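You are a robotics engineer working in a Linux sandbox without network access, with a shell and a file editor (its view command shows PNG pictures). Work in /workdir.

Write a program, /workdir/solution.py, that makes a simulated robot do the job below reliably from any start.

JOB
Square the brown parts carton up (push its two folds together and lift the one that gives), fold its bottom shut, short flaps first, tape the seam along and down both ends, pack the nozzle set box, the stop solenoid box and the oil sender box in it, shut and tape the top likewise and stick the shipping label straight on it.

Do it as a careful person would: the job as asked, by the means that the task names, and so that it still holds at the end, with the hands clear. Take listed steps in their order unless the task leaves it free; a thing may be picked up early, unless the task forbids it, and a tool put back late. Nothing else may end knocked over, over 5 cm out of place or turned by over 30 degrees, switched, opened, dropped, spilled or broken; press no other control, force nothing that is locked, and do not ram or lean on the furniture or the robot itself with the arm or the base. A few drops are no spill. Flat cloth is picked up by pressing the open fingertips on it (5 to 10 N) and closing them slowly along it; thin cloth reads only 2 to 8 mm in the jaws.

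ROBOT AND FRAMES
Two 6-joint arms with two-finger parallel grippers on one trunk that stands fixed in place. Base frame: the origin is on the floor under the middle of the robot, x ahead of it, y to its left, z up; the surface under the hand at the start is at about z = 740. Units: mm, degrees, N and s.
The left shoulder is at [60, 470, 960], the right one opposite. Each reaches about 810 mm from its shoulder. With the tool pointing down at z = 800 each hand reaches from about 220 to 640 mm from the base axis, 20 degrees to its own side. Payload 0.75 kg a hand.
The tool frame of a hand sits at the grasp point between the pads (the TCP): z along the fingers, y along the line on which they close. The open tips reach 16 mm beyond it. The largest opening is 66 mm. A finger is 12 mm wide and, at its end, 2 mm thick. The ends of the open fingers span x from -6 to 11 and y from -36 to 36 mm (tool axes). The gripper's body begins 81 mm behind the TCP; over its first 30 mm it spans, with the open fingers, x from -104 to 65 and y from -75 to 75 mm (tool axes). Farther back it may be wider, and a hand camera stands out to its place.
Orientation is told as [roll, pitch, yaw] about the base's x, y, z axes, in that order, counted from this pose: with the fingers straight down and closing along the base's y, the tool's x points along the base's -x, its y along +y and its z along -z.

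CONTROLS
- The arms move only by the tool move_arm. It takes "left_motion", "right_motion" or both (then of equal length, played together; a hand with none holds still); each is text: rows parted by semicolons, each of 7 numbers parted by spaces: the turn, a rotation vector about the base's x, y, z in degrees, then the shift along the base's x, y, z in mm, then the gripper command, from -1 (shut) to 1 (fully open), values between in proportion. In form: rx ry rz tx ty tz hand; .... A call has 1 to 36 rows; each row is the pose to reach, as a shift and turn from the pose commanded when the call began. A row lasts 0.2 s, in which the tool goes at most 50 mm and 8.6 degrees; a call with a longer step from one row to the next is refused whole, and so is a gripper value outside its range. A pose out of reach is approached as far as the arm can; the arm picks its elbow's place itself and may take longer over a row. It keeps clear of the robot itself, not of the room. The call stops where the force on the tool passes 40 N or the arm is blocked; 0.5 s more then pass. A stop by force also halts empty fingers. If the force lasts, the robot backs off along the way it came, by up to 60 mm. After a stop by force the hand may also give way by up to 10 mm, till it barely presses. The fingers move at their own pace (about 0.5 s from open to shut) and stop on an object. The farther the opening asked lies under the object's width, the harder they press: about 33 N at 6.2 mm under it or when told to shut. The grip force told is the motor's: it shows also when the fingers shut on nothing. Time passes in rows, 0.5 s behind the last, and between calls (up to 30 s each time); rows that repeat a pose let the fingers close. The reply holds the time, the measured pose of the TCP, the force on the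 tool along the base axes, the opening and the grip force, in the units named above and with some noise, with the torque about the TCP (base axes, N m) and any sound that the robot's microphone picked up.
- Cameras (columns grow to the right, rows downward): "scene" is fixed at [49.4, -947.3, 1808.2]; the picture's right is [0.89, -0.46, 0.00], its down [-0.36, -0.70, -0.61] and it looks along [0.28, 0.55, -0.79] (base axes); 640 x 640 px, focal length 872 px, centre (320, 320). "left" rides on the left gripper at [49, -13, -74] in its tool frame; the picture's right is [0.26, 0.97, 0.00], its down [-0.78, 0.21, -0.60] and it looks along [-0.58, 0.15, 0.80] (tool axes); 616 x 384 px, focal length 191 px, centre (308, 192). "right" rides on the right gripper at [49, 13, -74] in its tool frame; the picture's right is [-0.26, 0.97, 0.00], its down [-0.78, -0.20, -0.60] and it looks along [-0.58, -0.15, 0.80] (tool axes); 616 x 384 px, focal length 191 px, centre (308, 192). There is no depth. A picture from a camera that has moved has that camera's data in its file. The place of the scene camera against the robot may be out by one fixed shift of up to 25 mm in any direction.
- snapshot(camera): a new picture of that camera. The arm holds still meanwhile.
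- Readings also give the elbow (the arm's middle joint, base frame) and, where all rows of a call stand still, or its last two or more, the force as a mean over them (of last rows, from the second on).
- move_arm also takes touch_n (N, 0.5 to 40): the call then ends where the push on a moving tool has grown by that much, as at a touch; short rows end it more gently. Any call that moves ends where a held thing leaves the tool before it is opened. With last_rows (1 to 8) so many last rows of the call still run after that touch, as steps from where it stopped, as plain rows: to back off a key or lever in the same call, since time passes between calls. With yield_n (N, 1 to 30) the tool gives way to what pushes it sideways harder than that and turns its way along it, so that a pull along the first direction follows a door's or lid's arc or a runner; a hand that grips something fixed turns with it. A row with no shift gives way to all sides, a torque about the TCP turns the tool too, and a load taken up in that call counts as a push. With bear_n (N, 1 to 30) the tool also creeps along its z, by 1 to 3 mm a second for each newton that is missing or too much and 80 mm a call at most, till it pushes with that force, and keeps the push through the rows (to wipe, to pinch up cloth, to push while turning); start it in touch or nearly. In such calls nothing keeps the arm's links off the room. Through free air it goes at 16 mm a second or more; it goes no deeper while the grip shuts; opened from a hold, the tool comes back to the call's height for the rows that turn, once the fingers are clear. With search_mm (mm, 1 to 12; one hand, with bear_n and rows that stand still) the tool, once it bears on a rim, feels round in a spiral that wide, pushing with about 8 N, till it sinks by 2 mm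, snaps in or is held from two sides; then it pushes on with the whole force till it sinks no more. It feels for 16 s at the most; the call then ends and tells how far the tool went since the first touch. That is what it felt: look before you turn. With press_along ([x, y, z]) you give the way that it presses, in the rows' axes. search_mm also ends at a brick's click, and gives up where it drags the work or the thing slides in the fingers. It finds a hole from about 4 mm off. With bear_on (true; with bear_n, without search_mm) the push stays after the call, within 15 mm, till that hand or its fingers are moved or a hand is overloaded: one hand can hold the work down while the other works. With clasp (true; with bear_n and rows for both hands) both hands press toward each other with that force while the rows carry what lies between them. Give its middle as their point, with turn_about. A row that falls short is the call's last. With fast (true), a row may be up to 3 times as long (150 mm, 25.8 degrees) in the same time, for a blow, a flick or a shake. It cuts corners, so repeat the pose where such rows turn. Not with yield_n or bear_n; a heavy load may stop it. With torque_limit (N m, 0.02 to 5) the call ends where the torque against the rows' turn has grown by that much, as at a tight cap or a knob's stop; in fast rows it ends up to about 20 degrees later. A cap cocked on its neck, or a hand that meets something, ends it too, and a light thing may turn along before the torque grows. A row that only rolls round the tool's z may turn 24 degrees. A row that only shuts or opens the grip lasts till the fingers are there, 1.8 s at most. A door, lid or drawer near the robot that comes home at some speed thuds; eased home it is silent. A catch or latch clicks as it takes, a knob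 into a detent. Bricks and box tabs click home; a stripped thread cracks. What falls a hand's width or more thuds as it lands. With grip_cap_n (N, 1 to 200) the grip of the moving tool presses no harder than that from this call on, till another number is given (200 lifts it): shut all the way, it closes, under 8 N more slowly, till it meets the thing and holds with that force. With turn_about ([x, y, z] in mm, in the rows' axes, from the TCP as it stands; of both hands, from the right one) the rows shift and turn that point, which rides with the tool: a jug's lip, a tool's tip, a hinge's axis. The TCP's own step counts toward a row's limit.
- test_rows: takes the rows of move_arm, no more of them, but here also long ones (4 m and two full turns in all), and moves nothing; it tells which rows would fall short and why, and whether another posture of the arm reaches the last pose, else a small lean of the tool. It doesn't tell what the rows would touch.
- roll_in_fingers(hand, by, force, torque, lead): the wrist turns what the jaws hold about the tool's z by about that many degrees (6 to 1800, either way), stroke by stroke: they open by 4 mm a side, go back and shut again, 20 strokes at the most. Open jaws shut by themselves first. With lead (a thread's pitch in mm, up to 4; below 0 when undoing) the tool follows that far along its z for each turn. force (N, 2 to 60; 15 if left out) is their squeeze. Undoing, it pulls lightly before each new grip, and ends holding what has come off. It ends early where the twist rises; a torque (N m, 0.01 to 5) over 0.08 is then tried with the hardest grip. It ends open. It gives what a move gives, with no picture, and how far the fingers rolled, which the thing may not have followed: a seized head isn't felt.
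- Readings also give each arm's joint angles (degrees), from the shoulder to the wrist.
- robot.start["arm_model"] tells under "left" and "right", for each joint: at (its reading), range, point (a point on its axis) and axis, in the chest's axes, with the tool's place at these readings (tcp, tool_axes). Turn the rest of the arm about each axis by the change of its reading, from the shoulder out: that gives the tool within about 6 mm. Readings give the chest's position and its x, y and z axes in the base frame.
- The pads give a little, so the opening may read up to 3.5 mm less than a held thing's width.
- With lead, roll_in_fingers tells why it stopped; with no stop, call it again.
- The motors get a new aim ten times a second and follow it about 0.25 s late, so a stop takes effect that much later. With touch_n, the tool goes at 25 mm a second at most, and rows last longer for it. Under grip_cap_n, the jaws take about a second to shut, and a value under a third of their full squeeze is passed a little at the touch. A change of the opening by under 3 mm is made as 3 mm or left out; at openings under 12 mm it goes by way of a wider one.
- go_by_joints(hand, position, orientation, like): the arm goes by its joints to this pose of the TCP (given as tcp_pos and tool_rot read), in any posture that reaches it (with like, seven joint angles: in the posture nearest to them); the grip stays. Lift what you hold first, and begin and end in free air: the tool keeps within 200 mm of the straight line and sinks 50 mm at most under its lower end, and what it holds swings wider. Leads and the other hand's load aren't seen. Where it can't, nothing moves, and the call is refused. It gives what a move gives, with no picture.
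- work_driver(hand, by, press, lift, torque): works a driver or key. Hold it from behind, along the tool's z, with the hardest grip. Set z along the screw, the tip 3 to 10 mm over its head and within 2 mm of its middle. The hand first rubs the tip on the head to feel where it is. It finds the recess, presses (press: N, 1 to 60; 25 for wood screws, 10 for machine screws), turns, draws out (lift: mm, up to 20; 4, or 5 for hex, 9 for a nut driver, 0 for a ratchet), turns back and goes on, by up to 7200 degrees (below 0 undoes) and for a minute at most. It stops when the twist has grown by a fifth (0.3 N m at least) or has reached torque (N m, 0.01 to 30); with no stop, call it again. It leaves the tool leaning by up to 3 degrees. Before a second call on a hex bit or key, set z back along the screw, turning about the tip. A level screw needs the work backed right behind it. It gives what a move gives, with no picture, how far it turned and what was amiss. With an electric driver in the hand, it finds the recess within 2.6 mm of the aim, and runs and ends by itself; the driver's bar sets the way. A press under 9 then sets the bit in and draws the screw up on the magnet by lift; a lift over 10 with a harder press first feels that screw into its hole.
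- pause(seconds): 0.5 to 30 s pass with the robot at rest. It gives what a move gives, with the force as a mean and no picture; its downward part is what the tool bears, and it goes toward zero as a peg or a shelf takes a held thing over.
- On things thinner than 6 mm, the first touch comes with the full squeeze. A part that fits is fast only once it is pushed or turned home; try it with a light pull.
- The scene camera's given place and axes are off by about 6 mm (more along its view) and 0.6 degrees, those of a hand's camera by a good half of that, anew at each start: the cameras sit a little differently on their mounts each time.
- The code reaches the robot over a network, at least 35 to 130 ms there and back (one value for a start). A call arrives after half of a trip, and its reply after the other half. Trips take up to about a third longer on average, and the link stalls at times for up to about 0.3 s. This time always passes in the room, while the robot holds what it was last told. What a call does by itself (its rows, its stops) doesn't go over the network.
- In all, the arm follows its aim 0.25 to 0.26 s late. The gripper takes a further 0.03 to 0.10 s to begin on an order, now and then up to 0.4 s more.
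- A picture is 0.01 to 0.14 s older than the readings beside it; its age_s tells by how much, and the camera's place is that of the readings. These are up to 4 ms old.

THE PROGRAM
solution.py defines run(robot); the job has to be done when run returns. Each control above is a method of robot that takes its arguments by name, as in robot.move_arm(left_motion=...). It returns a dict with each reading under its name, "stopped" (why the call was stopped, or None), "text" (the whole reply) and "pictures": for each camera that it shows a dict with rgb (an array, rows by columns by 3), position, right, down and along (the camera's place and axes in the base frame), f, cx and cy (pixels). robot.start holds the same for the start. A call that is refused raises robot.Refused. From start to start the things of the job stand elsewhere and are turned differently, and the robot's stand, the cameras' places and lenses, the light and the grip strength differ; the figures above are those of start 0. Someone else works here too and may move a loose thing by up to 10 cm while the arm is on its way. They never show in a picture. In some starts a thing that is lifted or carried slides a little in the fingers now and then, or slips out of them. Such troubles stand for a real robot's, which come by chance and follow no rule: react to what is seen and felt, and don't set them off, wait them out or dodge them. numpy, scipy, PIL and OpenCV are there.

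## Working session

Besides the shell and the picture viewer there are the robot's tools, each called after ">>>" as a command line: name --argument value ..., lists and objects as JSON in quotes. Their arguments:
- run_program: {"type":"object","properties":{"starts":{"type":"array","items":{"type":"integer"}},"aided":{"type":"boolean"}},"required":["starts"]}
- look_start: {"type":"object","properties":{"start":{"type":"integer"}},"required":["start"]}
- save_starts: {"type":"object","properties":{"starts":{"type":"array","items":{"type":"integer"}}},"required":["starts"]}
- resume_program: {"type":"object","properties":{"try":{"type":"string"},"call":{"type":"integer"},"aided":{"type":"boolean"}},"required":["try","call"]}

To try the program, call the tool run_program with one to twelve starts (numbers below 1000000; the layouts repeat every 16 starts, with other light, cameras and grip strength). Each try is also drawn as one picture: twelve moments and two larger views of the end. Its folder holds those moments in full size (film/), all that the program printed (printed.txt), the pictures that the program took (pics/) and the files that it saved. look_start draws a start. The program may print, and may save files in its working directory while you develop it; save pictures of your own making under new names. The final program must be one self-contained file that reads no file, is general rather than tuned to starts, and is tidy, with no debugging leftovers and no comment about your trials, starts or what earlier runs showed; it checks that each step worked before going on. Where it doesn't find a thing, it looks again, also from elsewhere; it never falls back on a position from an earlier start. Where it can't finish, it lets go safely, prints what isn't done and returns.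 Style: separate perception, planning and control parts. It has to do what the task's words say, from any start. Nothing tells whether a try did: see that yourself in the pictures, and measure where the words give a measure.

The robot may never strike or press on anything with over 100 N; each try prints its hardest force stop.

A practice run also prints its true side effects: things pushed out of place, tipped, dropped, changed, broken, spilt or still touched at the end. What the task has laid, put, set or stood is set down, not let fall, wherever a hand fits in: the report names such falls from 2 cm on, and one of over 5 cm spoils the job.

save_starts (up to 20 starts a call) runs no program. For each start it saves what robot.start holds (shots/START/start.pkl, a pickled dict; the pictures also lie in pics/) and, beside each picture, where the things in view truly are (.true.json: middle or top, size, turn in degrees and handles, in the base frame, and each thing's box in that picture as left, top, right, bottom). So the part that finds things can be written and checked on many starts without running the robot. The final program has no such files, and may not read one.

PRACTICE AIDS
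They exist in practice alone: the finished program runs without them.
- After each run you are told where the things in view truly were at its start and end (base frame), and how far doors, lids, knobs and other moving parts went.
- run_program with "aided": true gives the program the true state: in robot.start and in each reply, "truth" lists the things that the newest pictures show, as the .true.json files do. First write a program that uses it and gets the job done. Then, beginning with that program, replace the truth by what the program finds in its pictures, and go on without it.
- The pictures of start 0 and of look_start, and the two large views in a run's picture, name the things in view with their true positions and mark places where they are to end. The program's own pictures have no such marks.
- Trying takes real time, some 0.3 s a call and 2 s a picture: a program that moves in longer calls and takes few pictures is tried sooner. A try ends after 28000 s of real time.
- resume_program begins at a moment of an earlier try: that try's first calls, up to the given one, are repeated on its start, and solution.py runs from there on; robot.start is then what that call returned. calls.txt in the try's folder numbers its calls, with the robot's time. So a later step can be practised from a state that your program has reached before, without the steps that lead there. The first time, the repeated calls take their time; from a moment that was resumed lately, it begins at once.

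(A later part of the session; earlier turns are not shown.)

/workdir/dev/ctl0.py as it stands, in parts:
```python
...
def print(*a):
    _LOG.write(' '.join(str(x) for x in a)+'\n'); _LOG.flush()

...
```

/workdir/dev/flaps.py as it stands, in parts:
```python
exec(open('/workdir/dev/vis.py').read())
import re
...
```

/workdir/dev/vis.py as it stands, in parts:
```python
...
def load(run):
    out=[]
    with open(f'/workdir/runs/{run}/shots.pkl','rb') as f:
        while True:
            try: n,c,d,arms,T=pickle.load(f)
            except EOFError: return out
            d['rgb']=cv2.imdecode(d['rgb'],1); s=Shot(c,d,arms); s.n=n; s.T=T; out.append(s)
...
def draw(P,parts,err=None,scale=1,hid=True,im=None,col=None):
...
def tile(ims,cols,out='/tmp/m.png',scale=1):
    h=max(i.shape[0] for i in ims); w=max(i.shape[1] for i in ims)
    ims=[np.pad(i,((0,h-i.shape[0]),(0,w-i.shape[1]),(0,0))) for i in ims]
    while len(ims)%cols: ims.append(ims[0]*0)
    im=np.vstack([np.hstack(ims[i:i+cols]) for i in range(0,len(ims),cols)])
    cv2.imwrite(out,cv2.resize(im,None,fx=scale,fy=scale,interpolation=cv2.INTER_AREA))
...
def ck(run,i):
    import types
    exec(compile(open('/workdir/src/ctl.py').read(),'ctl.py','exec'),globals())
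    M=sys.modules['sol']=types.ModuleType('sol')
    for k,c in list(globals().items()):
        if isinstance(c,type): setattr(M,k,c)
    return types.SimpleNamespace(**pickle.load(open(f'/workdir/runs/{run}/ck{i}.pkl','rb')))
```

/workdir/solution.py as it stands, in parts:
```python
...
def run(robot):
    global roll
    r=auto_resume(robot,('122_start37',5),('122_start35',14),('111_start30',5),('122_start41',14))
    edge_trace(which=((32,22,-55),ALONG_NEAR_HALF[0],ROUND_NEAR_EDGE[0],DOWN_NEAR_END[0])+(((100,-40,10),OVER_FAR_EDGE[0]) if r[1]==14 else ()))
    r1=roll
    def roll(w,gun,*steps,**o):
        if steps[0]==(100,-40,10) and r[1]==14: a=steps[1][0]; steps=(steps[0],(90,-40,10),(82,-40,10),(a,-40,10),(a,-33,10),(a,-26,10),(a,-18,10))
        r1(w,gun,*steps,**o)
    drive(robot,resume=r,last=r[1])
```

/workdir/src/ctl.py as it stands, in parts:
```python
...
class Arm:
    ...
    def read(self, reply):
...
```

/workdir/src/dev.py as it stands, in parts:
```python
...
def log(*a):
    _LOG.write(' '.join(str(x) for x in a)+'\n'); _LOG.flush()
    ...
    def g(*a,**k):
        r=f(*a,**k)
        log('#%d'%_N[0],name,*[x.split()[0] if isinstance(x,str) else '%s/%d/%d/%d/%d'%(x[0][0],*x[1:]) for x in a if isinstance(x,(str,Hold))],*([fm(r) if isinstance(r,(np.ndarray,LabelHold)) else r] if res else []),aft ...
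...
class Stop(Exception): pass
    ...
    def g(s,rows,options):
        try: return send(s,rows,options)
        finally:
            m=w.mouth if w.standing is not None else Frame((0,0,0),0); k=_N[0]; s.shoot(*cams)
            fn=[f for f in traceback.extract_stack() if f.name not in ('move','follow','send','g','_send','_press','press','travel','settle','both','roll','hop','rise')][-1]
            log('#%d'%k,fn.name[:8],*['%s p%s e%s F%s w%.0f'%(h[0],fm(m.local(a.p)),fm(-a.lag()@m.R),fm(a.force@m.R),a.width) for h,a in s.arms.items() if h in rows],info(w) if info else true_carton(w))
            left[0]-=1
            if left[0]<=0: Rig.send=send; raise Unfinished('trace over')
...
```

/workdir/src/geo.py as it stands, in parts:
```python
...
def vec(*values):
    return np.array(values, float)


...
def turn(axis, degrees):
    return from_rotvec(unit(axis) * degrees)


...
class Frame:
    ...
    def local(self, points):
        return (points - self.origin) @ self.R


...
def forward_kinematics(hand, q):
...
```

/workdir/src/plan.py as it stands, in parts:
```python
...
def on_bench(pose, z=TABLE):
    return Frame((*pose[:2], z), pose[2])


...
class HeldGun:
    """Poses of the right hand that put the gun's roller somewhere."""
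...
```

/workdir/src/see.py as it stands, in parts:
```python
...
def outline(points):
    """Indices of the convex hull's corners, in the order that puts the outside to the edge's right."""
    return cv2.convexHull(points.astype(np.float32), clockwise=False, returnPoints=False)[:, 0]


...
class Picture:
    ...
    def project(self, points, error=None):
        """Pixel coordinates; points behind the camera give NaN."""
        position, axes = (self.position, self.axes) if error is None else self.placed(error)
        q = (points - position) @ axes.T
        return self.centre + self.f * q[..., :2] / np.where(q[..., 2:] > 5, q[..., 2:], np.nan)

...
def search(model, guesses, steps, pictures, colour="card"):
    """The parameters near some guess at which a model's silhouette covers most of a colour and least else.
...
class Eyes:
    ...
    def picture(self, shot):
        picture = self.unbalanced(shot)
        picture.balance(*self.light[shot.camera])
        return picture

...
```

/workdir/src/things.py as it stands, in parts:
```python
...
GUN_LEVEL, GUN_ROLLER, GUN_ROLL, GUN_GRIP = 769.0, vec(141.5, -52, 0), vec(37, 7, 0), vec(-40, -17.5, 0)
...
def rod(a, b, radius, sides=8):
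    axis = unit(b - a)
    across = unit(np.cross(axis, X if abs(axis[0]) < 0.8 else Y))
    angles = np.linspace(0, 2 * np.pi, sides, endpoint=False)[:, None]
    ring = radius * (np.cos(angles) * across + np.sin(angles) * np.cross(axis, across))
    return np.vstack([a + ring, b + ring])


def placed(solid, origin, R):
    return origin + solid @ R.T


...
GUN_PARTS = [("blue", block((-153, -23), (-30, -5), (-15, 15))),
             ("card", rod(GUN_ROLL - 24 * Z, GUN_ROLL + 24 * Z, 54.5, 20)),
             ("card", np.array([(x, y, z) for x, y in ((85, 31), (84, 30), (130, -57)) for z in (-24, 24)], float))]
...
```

```bash
cd /workdir; cut -c1-160 runs/128_start30/log.txt | head -22; sed -n '205,232p' runs/128_start30/calls.txt | cut -c1-100; cat > /tmp/a.py <<'EOF'
exec(open('/workdir/dev/vis.py').read())
S=load('128_start30'); ims=[]
for s in S:
    if s.camera=='scene' and len(ims)<6:
        t=s.T.get('carton inside top') or s.T.get('carton back wall'); print(s.n,t and t['centre']); ims.append(cv2.putText(s.data['rgb'][100:460,60:460,::-1].copy(),str(s.n),(4,20),0,0.7,(0,0,255),2))
tile(ims,3)
EOF
python3 /tmp/a.py
```

```text
resume (0.19999999999998863, '111_start30', 5)
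== ck5 @189 t=337.8 tape_seam
#193 locate tape 469,-550,18 err -0,2,1
#197 glance tape right 469,-550,17 err -0,2,-0
#214 find_held_gun -1,4,4,0,2,0 
#218 press l lag14 depth14 F17
  SND#220 ['heard: rip']
  SND#221 ['heard: rip']
  SND#223 ['heard: rip']
#225 press l lag14 depth14 F14
  SND#228 ['heard: snap']
  EDGE 32,22[32,23]>42,-4,16l-57S | 359,-65,-22 true 282,14,4 b89 f91 l104 r99 w90
  EDGE 32,-8[32,-10]>40,-8,-19l-51 15,-8[22,-2]>31,-7,-10l-52 -5,-16[10,-7]>23,-6,-11l-55 -30,-20[-9,-4]>18,-6,7l-62 -92,-19[-32,-1]>8,-1,30l-70 | 359,-65,-22 t
  EDGE -108,-7[-103,0]>-81,-38,7l-57 -119,3[-116,8]>-104,-51,7l-55 -126,2[-121,10]>-113,-54,8l-58 -127,-4[-123,9]>-114,-51,7l-61 | 359,-65,-22 true 278,15,3 b89
  EDGE -112,-5[-110,-4]>-106,-72,-3l-59 -94,-10[-93,-12]>-90,-74,-10l-58 -94,-23[-90,-18]>-85,-77,-14l-60 -94,-26[-92,-28]>-91,-88,-24l-45 -98,-32[-97,-34]>-98,
UNFINISHED x
205 358.1 s move_arm
206 359.5 s move_arm
207 362.3 s move_arm
208 363.9 s move_arm
209 364.0 s snapshot
210 364.1 s snapshot
211 366.2 s move_arm
212 371.2 s move_arm
213 371.3 s snapshot
214 371.4 s snapshot
215 373.1 s move_arm
216 373.9 s move_arm
217 375.7 s move_arm
218 377.6 s move_arm
219 379.8 s move_arm
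220 384.0 s move_arm
221 391.8 s move_arm
222 392.8 s move_arm
223 394.8 s move_arm
224 399.0 s move_arm
225 402.4 s move_arm
226 405.5 s move_arm
227 407.4 s move_arm
228 409.7 s move_arm
229 409.8 s snapshot
230 409.9 s snapshot
231 410.0 s snapshot
232 411.6 s move_arm
193 [332.0, -133.0, 861.0]
197 None
210 [332.0, -133.0, 861.0]
214 [332.0, -133.0, 861.0]
231 [286.0, -58.0, 861.0]
235 [286.0, -58.0, 861.0]
```

View /tmp/m.png

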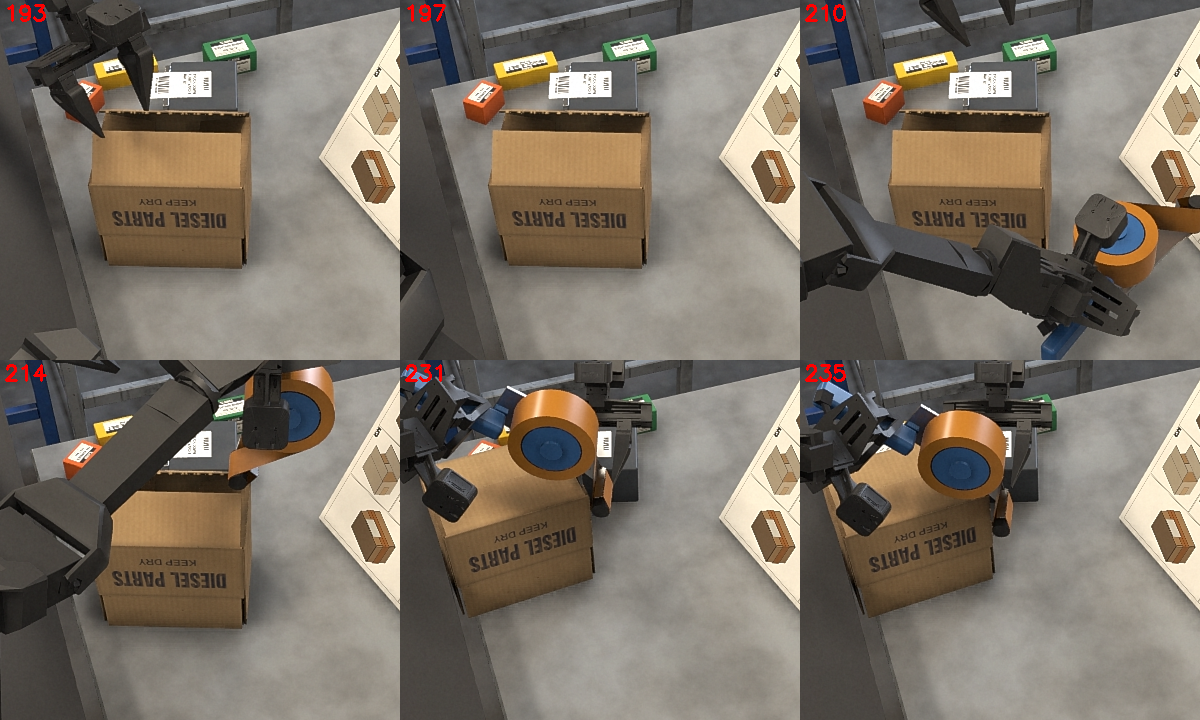

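```bash
cd /workdir; cat > /tmp/slip.py <<'EOF'
exec(open('/workdir/dev/vis.py').read())
import re
def true_roller(g,m):
    c=m.local(vec(*g['centre'])); d=m.local(vec(*g['handles'][0]))-c
    lean=math.degrees(math.atan2(d[0],d[2]))+10.66; side=math.degrees(math.asin(d[1]/94.6))
    G=turn(X,-side)@np.column_stack([-Z,X,-Y])@turn(Z,-lean); return c+G@GUN_ROLLER,lean
for run in sys.argv[1:]:
    S={s.n:s for s in load(run)}; po=None; out=[]
    for l in open(f'/workdir/runs/{run}/log.txt'):
        m=re.match(r'== ck(\d+)',l)
        if m and int(m[1]) in (5,14): w=ck(run,int(m[1])); po=w.standing[:3]
        m=re.match(r'#(\d+) sees_standing (\S+)',l)
        if m and m[2]!='NOT': po=vec(*map(float,m[2].split(',')))[:3]
        m=re.match(r'#(\d+) find_held_gun (\S+)',l)
        if not m or m[2]=='None': continue
        s=S[int(m[1])]; mo=on_bench(po,w.top); g=s.T.get('blue tape gun') or S[s.n-1].T.get('blue tape gun')
        gun=HeldGun(vec(*map(float,m[2].split(',')))); p,R=forward_kinematics('right',s.arms['right'][0]+w.eyes.offsets['right'])
        r,lean=true_roller(g,mo); out.append('%s:%s l%.0f'%(m[1],(r-mo.local(p+R@gun.roller)).round(),lean))
    print(run,' '.join(out))
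EOF
python3 /tmp/slip.py 128_start30 119_start30 111_start30 122_start35 122_start37 122_start45 122_start41 122_start42 111_start27 111_start28 111_start20 111_start23 111_start24
cat > /tmp/a.py <<'EOF'
exec(open('/workdir/dev/vis.py').read())
S=load('122_start35'); ims=[]
for s in S:
    if 436<s.n<456 and s.camera!='scene' and len(ims)<4: ims.append(cv2.putText(s.data['rgb'][:,100:520,::-1].copy(),str(s.n),(4,20),0,0.7,(0,0,255),2))
tile(ims,4)
EOF
python3 /tmp/a.py
```

```text
128_start30 214:[-4. -5.  2.] l1
119_start30 212:[-6. -3.  2.] l1
111_start30 214:[-4. -2.  2.] l1 440:[-5. -2.  2.] l2
122_start35 140:[-2.  3.  0.] l1 416:[-1.  4. -1.] l1 477:[-1.  6. -0.] l2 537:[-5.  3.  1.] l2 599:[-4.  3.  0.] l1 661:[-4.  2.  1.] l2
122_start37 197:[-9.  1.  5.] l2 272:[-7.  2.  6.] l2 347:[-10.   1.   6.] l3 419:[-6.  1.  5.] l2 493:[-10.   1.   6.] l3
122_start45 178:[ 0. -7.  3.] l1 252:[ -4. -11.   0.] l2 327:[-2. -9.  2.] l1 437:[ -5. -10.   4.] l2 670:[ -3. -11.   3.] l1 741:[ 1. -9.  2.] l1 815:[ -2. -11.   2.] l2 877:[ -4. -10.  -1.] l2
122_start41 156:[-8. -1.  3.] l1 383:[-7. -2.  4.] l2
122_start42 201:[-8.  3.  3.] l1 423:[-6.  6.  3.] l1
111_start27 172:[-4. -2.  2.] l1 245:[-5. -1.  2.] l1 470:[-5. -1.  3.] l2 545:[-8. -3.  3.] l2
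111_start28 234:[-7.  3.  2.] l1 309:[-2.  8.  1.] l1 534:[-8.  2.  2.] l1
111_start20 183:[7. 4. 2.] l1 449:[2. 2. 2.] l1
111_start23 200:[-6. -2.  2.] l3 443:[-4. -0.  3.] l2
111_start24 182:[-12.   3.   4.] l2 411:[-9. -0.  2.] l1
```

View /tmp/m.png

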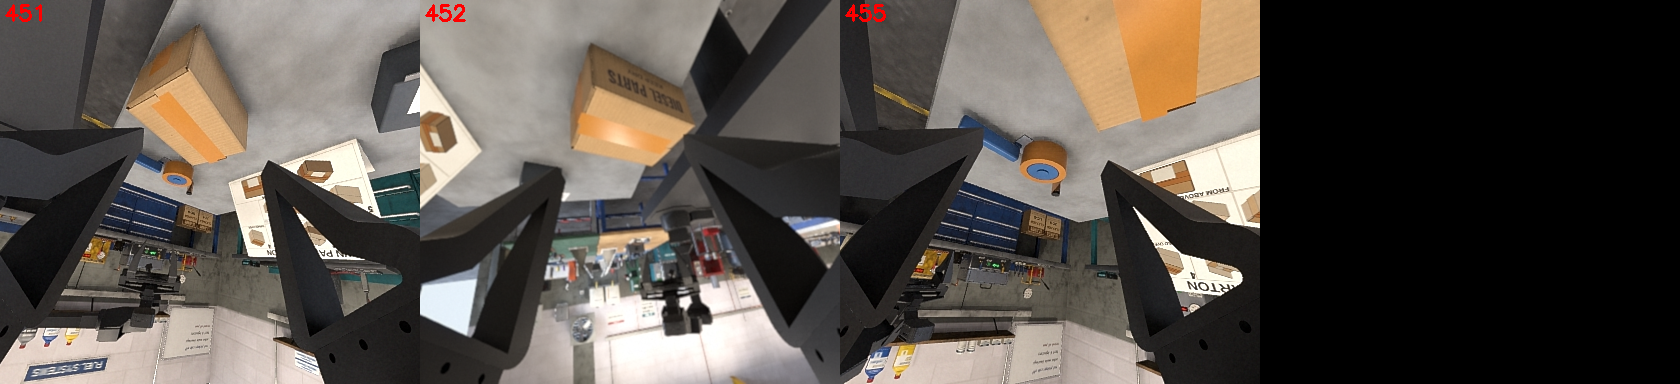

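```bash
cd /workdir; cat > dev/gunset.py <<'EOF'
exec(open('/workdir/dev/vis.py').read())
import re
def true_gun(g,m):
    c=m.local(vec(*g['centre'])); d=m.local(vec(*g['handles'][0]))-c
    lean=math.degrees(math.atan2(d[0],d[2]))+10.66; side=math.degrees(math.asin(d[1]/94.6))
    G=turn(X,-side)@np.column_stack([-Z,X,-Y])@turn(Z,-lean); return vec(*g['centre']),m.R@G
def cases(runs):
    for run in runs:
        L=open(f'/workdir/runs/{run}/log.txt').read(); k=int(re.search(r'== ck(\d+)',L)[1]); w=ck(run,k); mo=on_bench(w.standing,w.top)
        m=re.search(r'#(\d+) find_held_gun (\S+)',L); slip=vec(*map(float,m[2].split(',')))
        for s in load(run):
            g=s.T.get('blue tape gun')
            if s.camera=='scene' and s.n>=int(m[1]) and g and 'handles' in g:
                p,R=forward_kinematics('right',s.arms['right'][0]+w.eyes.offsets['right'])
                yield run,s,w,mo,slip,p,R,true_gun(g,mo)
EOF
cat > /tmp/a.py <<'EOF'
exec(open('/workdir/dev/gunset.py').read())
ims=[]
for run,s,w,mo,slip,p,R,(c,G) in cases(['127_start35','126_start37','125_start45']):
    r=mo.local(c+G@GUN_ROLLER)
    if (abs(r[0]-99)<2 and r[2]<20 and len(ims)<1) or (r[0]<-121 and -8<r[2]<3 and len(ims)<4):
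        pic=w.eyes.picture(s); k=4; im=draw(pic,[],scale=k)
        parts=GUN_PARTS+[('blue',rod(GUN_ROLL+23*Z,GUN_ROLL+25*Z,38,16)),('dark',rod(GUN_ROLLER-24*Z,GUN_ROLLER+24*Z,10,12))]
        for col,so in parts:
            q=(pic.project(placed(so,c,G))+.5)*k; cv2.polylines(im,[q[outline(q)].astype(np.int32)],True,(0,255,0),1)
        o=pic.project((c+G@vec(50,-10,0))[None])[0].astype(int); ims.append(im[(o[1]-65)*k:(o[1]+65)*k,(o[0]-75)*k:(o[0]+55)*k]); print(run,s.n,r)
tile(ims,4,scale=0.9)
EOF
python3 /tmp/a.py
```

```text
127_start35 440 [99.4  1.7 13.5]
127_start35 477 [-122.4  -16.    -4.9]
126_start37 233 [-130.8   -7.    -4.8]
126_start37 237 [-137.2   -5.8   -6.5]
```

View /tmp/m.png

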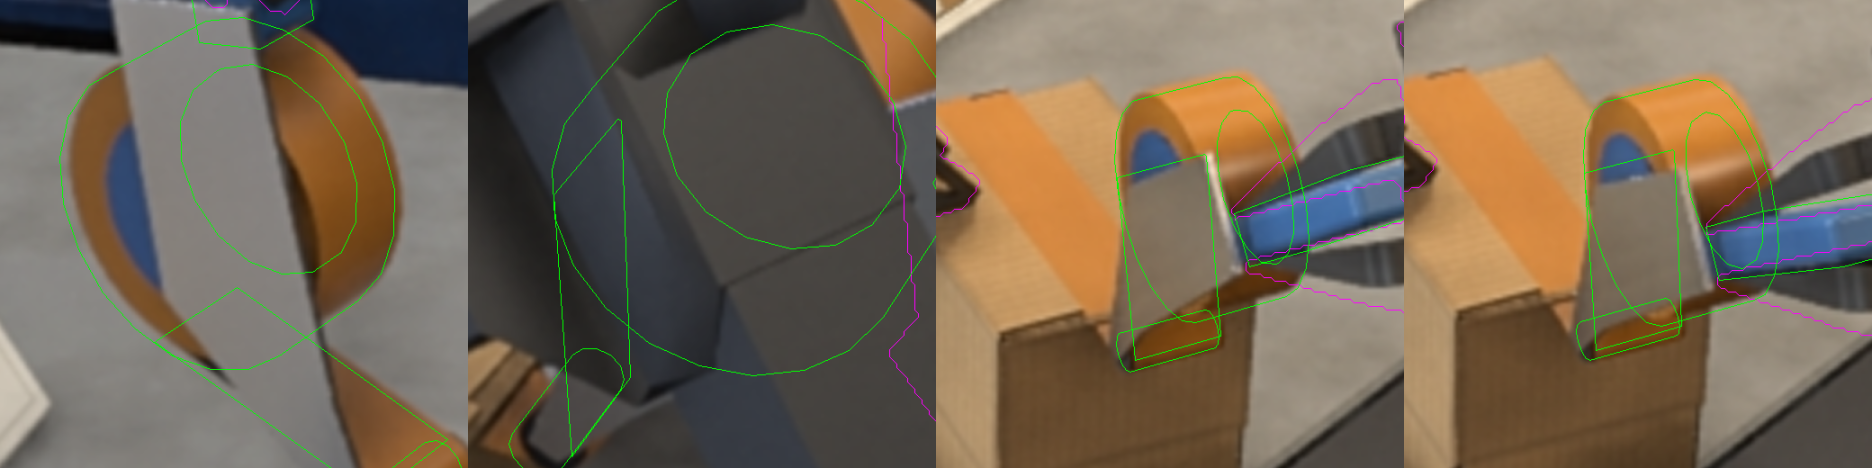

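```bash
cd /workdir; sed -n '/^def square_carton/,/^def fold_ends/p' src/job.py | sed -n '18,200p'; sed -n '/^def clasper/,/^def packing_hold/p' src/plan.py
```

```text
# ======================================================================================
# The job: turning the carton
# ======================================================================================

def stand_upturned(worker):
    """Takes the lying carton by its upper wall and stands it on its top flaps."""
    move, goal, worker.top = worker.rig.move, worker.taping_place, UPTURNED_TOP
    for _ in attempts("the carton doesn't stand bottom up"):
        tube = on_bench(worker.tube)
        with worker.careful():
            worker.hop(right=tube_grip(tube, -25, 80, 38))
            move(right=[tube_grip(tube, -20, 15, 28), tube_grip(tube, -8, 5, 24)], free=True)
            move(right=[tube_grip(tube, 50, -6, 22), tube_grip(tube, 80, -3, 12), tube_grip(tube, 82)], step=15, free=True)
            worker.rig.settle(right=tube_grip(tube, 82))
            move(right=(None, None, 0), dwell=4)
            worker.put_down = functools.partial(worker.lower, "right")
            move(right=upturning_way(tube, goal), step=22, swing=6, free=True)
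            move(right=wall_grip(goal, -6), step=5, dwell=1)
            move(right=wall_grip(goal, -2, 36), dwell=2)
            worker.put_down = None
            move(right=wall_grip(goal, 110, 36), step=25, free=True)
        if worker.sees_standing(UPTURNED_TOP, [vec(*goal, *OPEN)]):
            return
        see_tube(worker, worker.tube)


def see_tipped(worker, guess):
    worker.tipped = worker.look((*guess[:2], TABLE + 100), lambda pictures: find_tipped_carton(pictures, guess))
    return worker.tipped is not None


def tip_over(worker):
    """Clasps the carton by its sides and turns it on to an end, with its open top towards the robot."""
    for _ in attempts("the carton doesn't tip over"):
        bench = on_bench(worker.standing)
        both = functools.partial(worker.both, clasper, bench)
        with worker.careful():
            worker.hop(**{hand: clasper(bench, hand, -58, 230, 105, 0) for hand in HANDS})
            both((-58, 140, 92, 0), free=True)
            worker.rig.settle(**{hand: clasper(bench, hand, -58, 140, 86, 0) for hand in HANDS})
            both((-58, 140, 69, 0), step=4)
            worker.put_down = functools.partial(worker.lower, *HANDS)
            both((-58, 165, 69, 0), step=10)
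            both(*((-58 + 73 * k, 165 + 60 * sin(180 * k) + 18 * k, 69, 90 * k) for k in np.linspace(0, 1, 13)[1:]), swing=8)
            both((15, 157, 69, 90), step=4)
            worker.put_down = None
            both((15, 160, 92, 90), step=8, free=True)
            both((15, 300, 120, 90), free=True)
        if see_tipped(worker, vec(*bench.at(-3, 0)[:2], bench.yaw)):
            return
        worker.see_carton()


def stand_upright(worker):
    """Takes the tipped carton by its upper wall and stands it on its bottom."""
    move, goal = worker.rig.move, worker.packing_place
    for _ in attempts("the carton doesn't stand on its bottom"):
        bench = on_bench(worker.tipped)
        with worker.careful():
            worker.hop(right=end_grip(bench, -40, 55, 30, 50))
            move(right=end_grip(bench, -22, 0, 10, 50), free=True)
            move(right=[end_grip(bench, 20, 0, 5, 50), end_grip(bench, 70, 0, 0, 50)], step=15, free=True)
            worker.rig.settle(right=end_grip(bench, 82, 0, 0, 50))
            move(right=(None, None, 0), dwell=4)
            worker.put_down = functools.partial(worker.lower, "right")
            move(right=righting_way(bench, goal), step=20, swing=5, free=True)
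            move(right=upright_grip(goal, -3), step=5, dwell=1)
            move(right=upright_grip(goal, -1, 32), dwell=2)
            worker.put_down = None
            move(right=upright_grip(goal, 125, 32), step=25, free=True)
        if worker.sees_standing(UPRIGHT_TOP, [vec(*goal, *OPEN)]):
            return
        if not see_tipped(worker, worker.tipped):
            raise Unfinished("the carton has fallen over")


# ======================================================================================
# The job: folding the flaps
# ======================================================================================

def fold_ends(worker):
def clasper(bench, hand, along, height, gap, turned):
    """A shut hand, nearly level, on its own side wall. Both roll together to turn the carton end over end."""
    side = -MIRROR[hand]
    R = tool_axes(-side * bench.y * cos(5) - Z * sin(5), side * bench.x)
    R = turn(R[:, 2], -side * (turned + 12)) @ R
    return bench.at(along, side * gap, height) - 3 * R[:, 0], R, 0


def end_grip(bench, depth, rise=0.0, pitch=0.0, opening=0.0):
    """The right hand astride the upper end wall of the tipped carton, `depth` past the flap's edge."""
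    p = bench.at(depth - 118, 0, 2 * HALF_LENGTH + HALF_CARD + rise)
    return p, turn(bench.y, pitch) @ tool_axes(bench.x, -Z), opening


def upright_grip(pose, lift, opening=0.0):
    """That same grip once the carton stands on its bottom."""
    return on_bench(pose, UPRIGHT_TOP).at(HALF_LENGTH, 0, -19 + lift), facing(pose[2] + 90), opening


def righting_way(bench, goal):
    return [end_grip(bench, 82, 45), end_grip(bench, 110, 95, 35), end_grip(bench, 170, 65, 75),
            upright_grip(goal, 55), upright_grip(goal, 15)]


# The boxes lie side by side across the carton. For each: how far along it, and how far the hand leans to get there.
PLACES = {"nozzle set box": (-57, 22), "stop solenoid box": (53, -22), "oil sender box": (-3, 0)}
PACKING_PITCH = -10


def packing_hold(name, pose, room):
```

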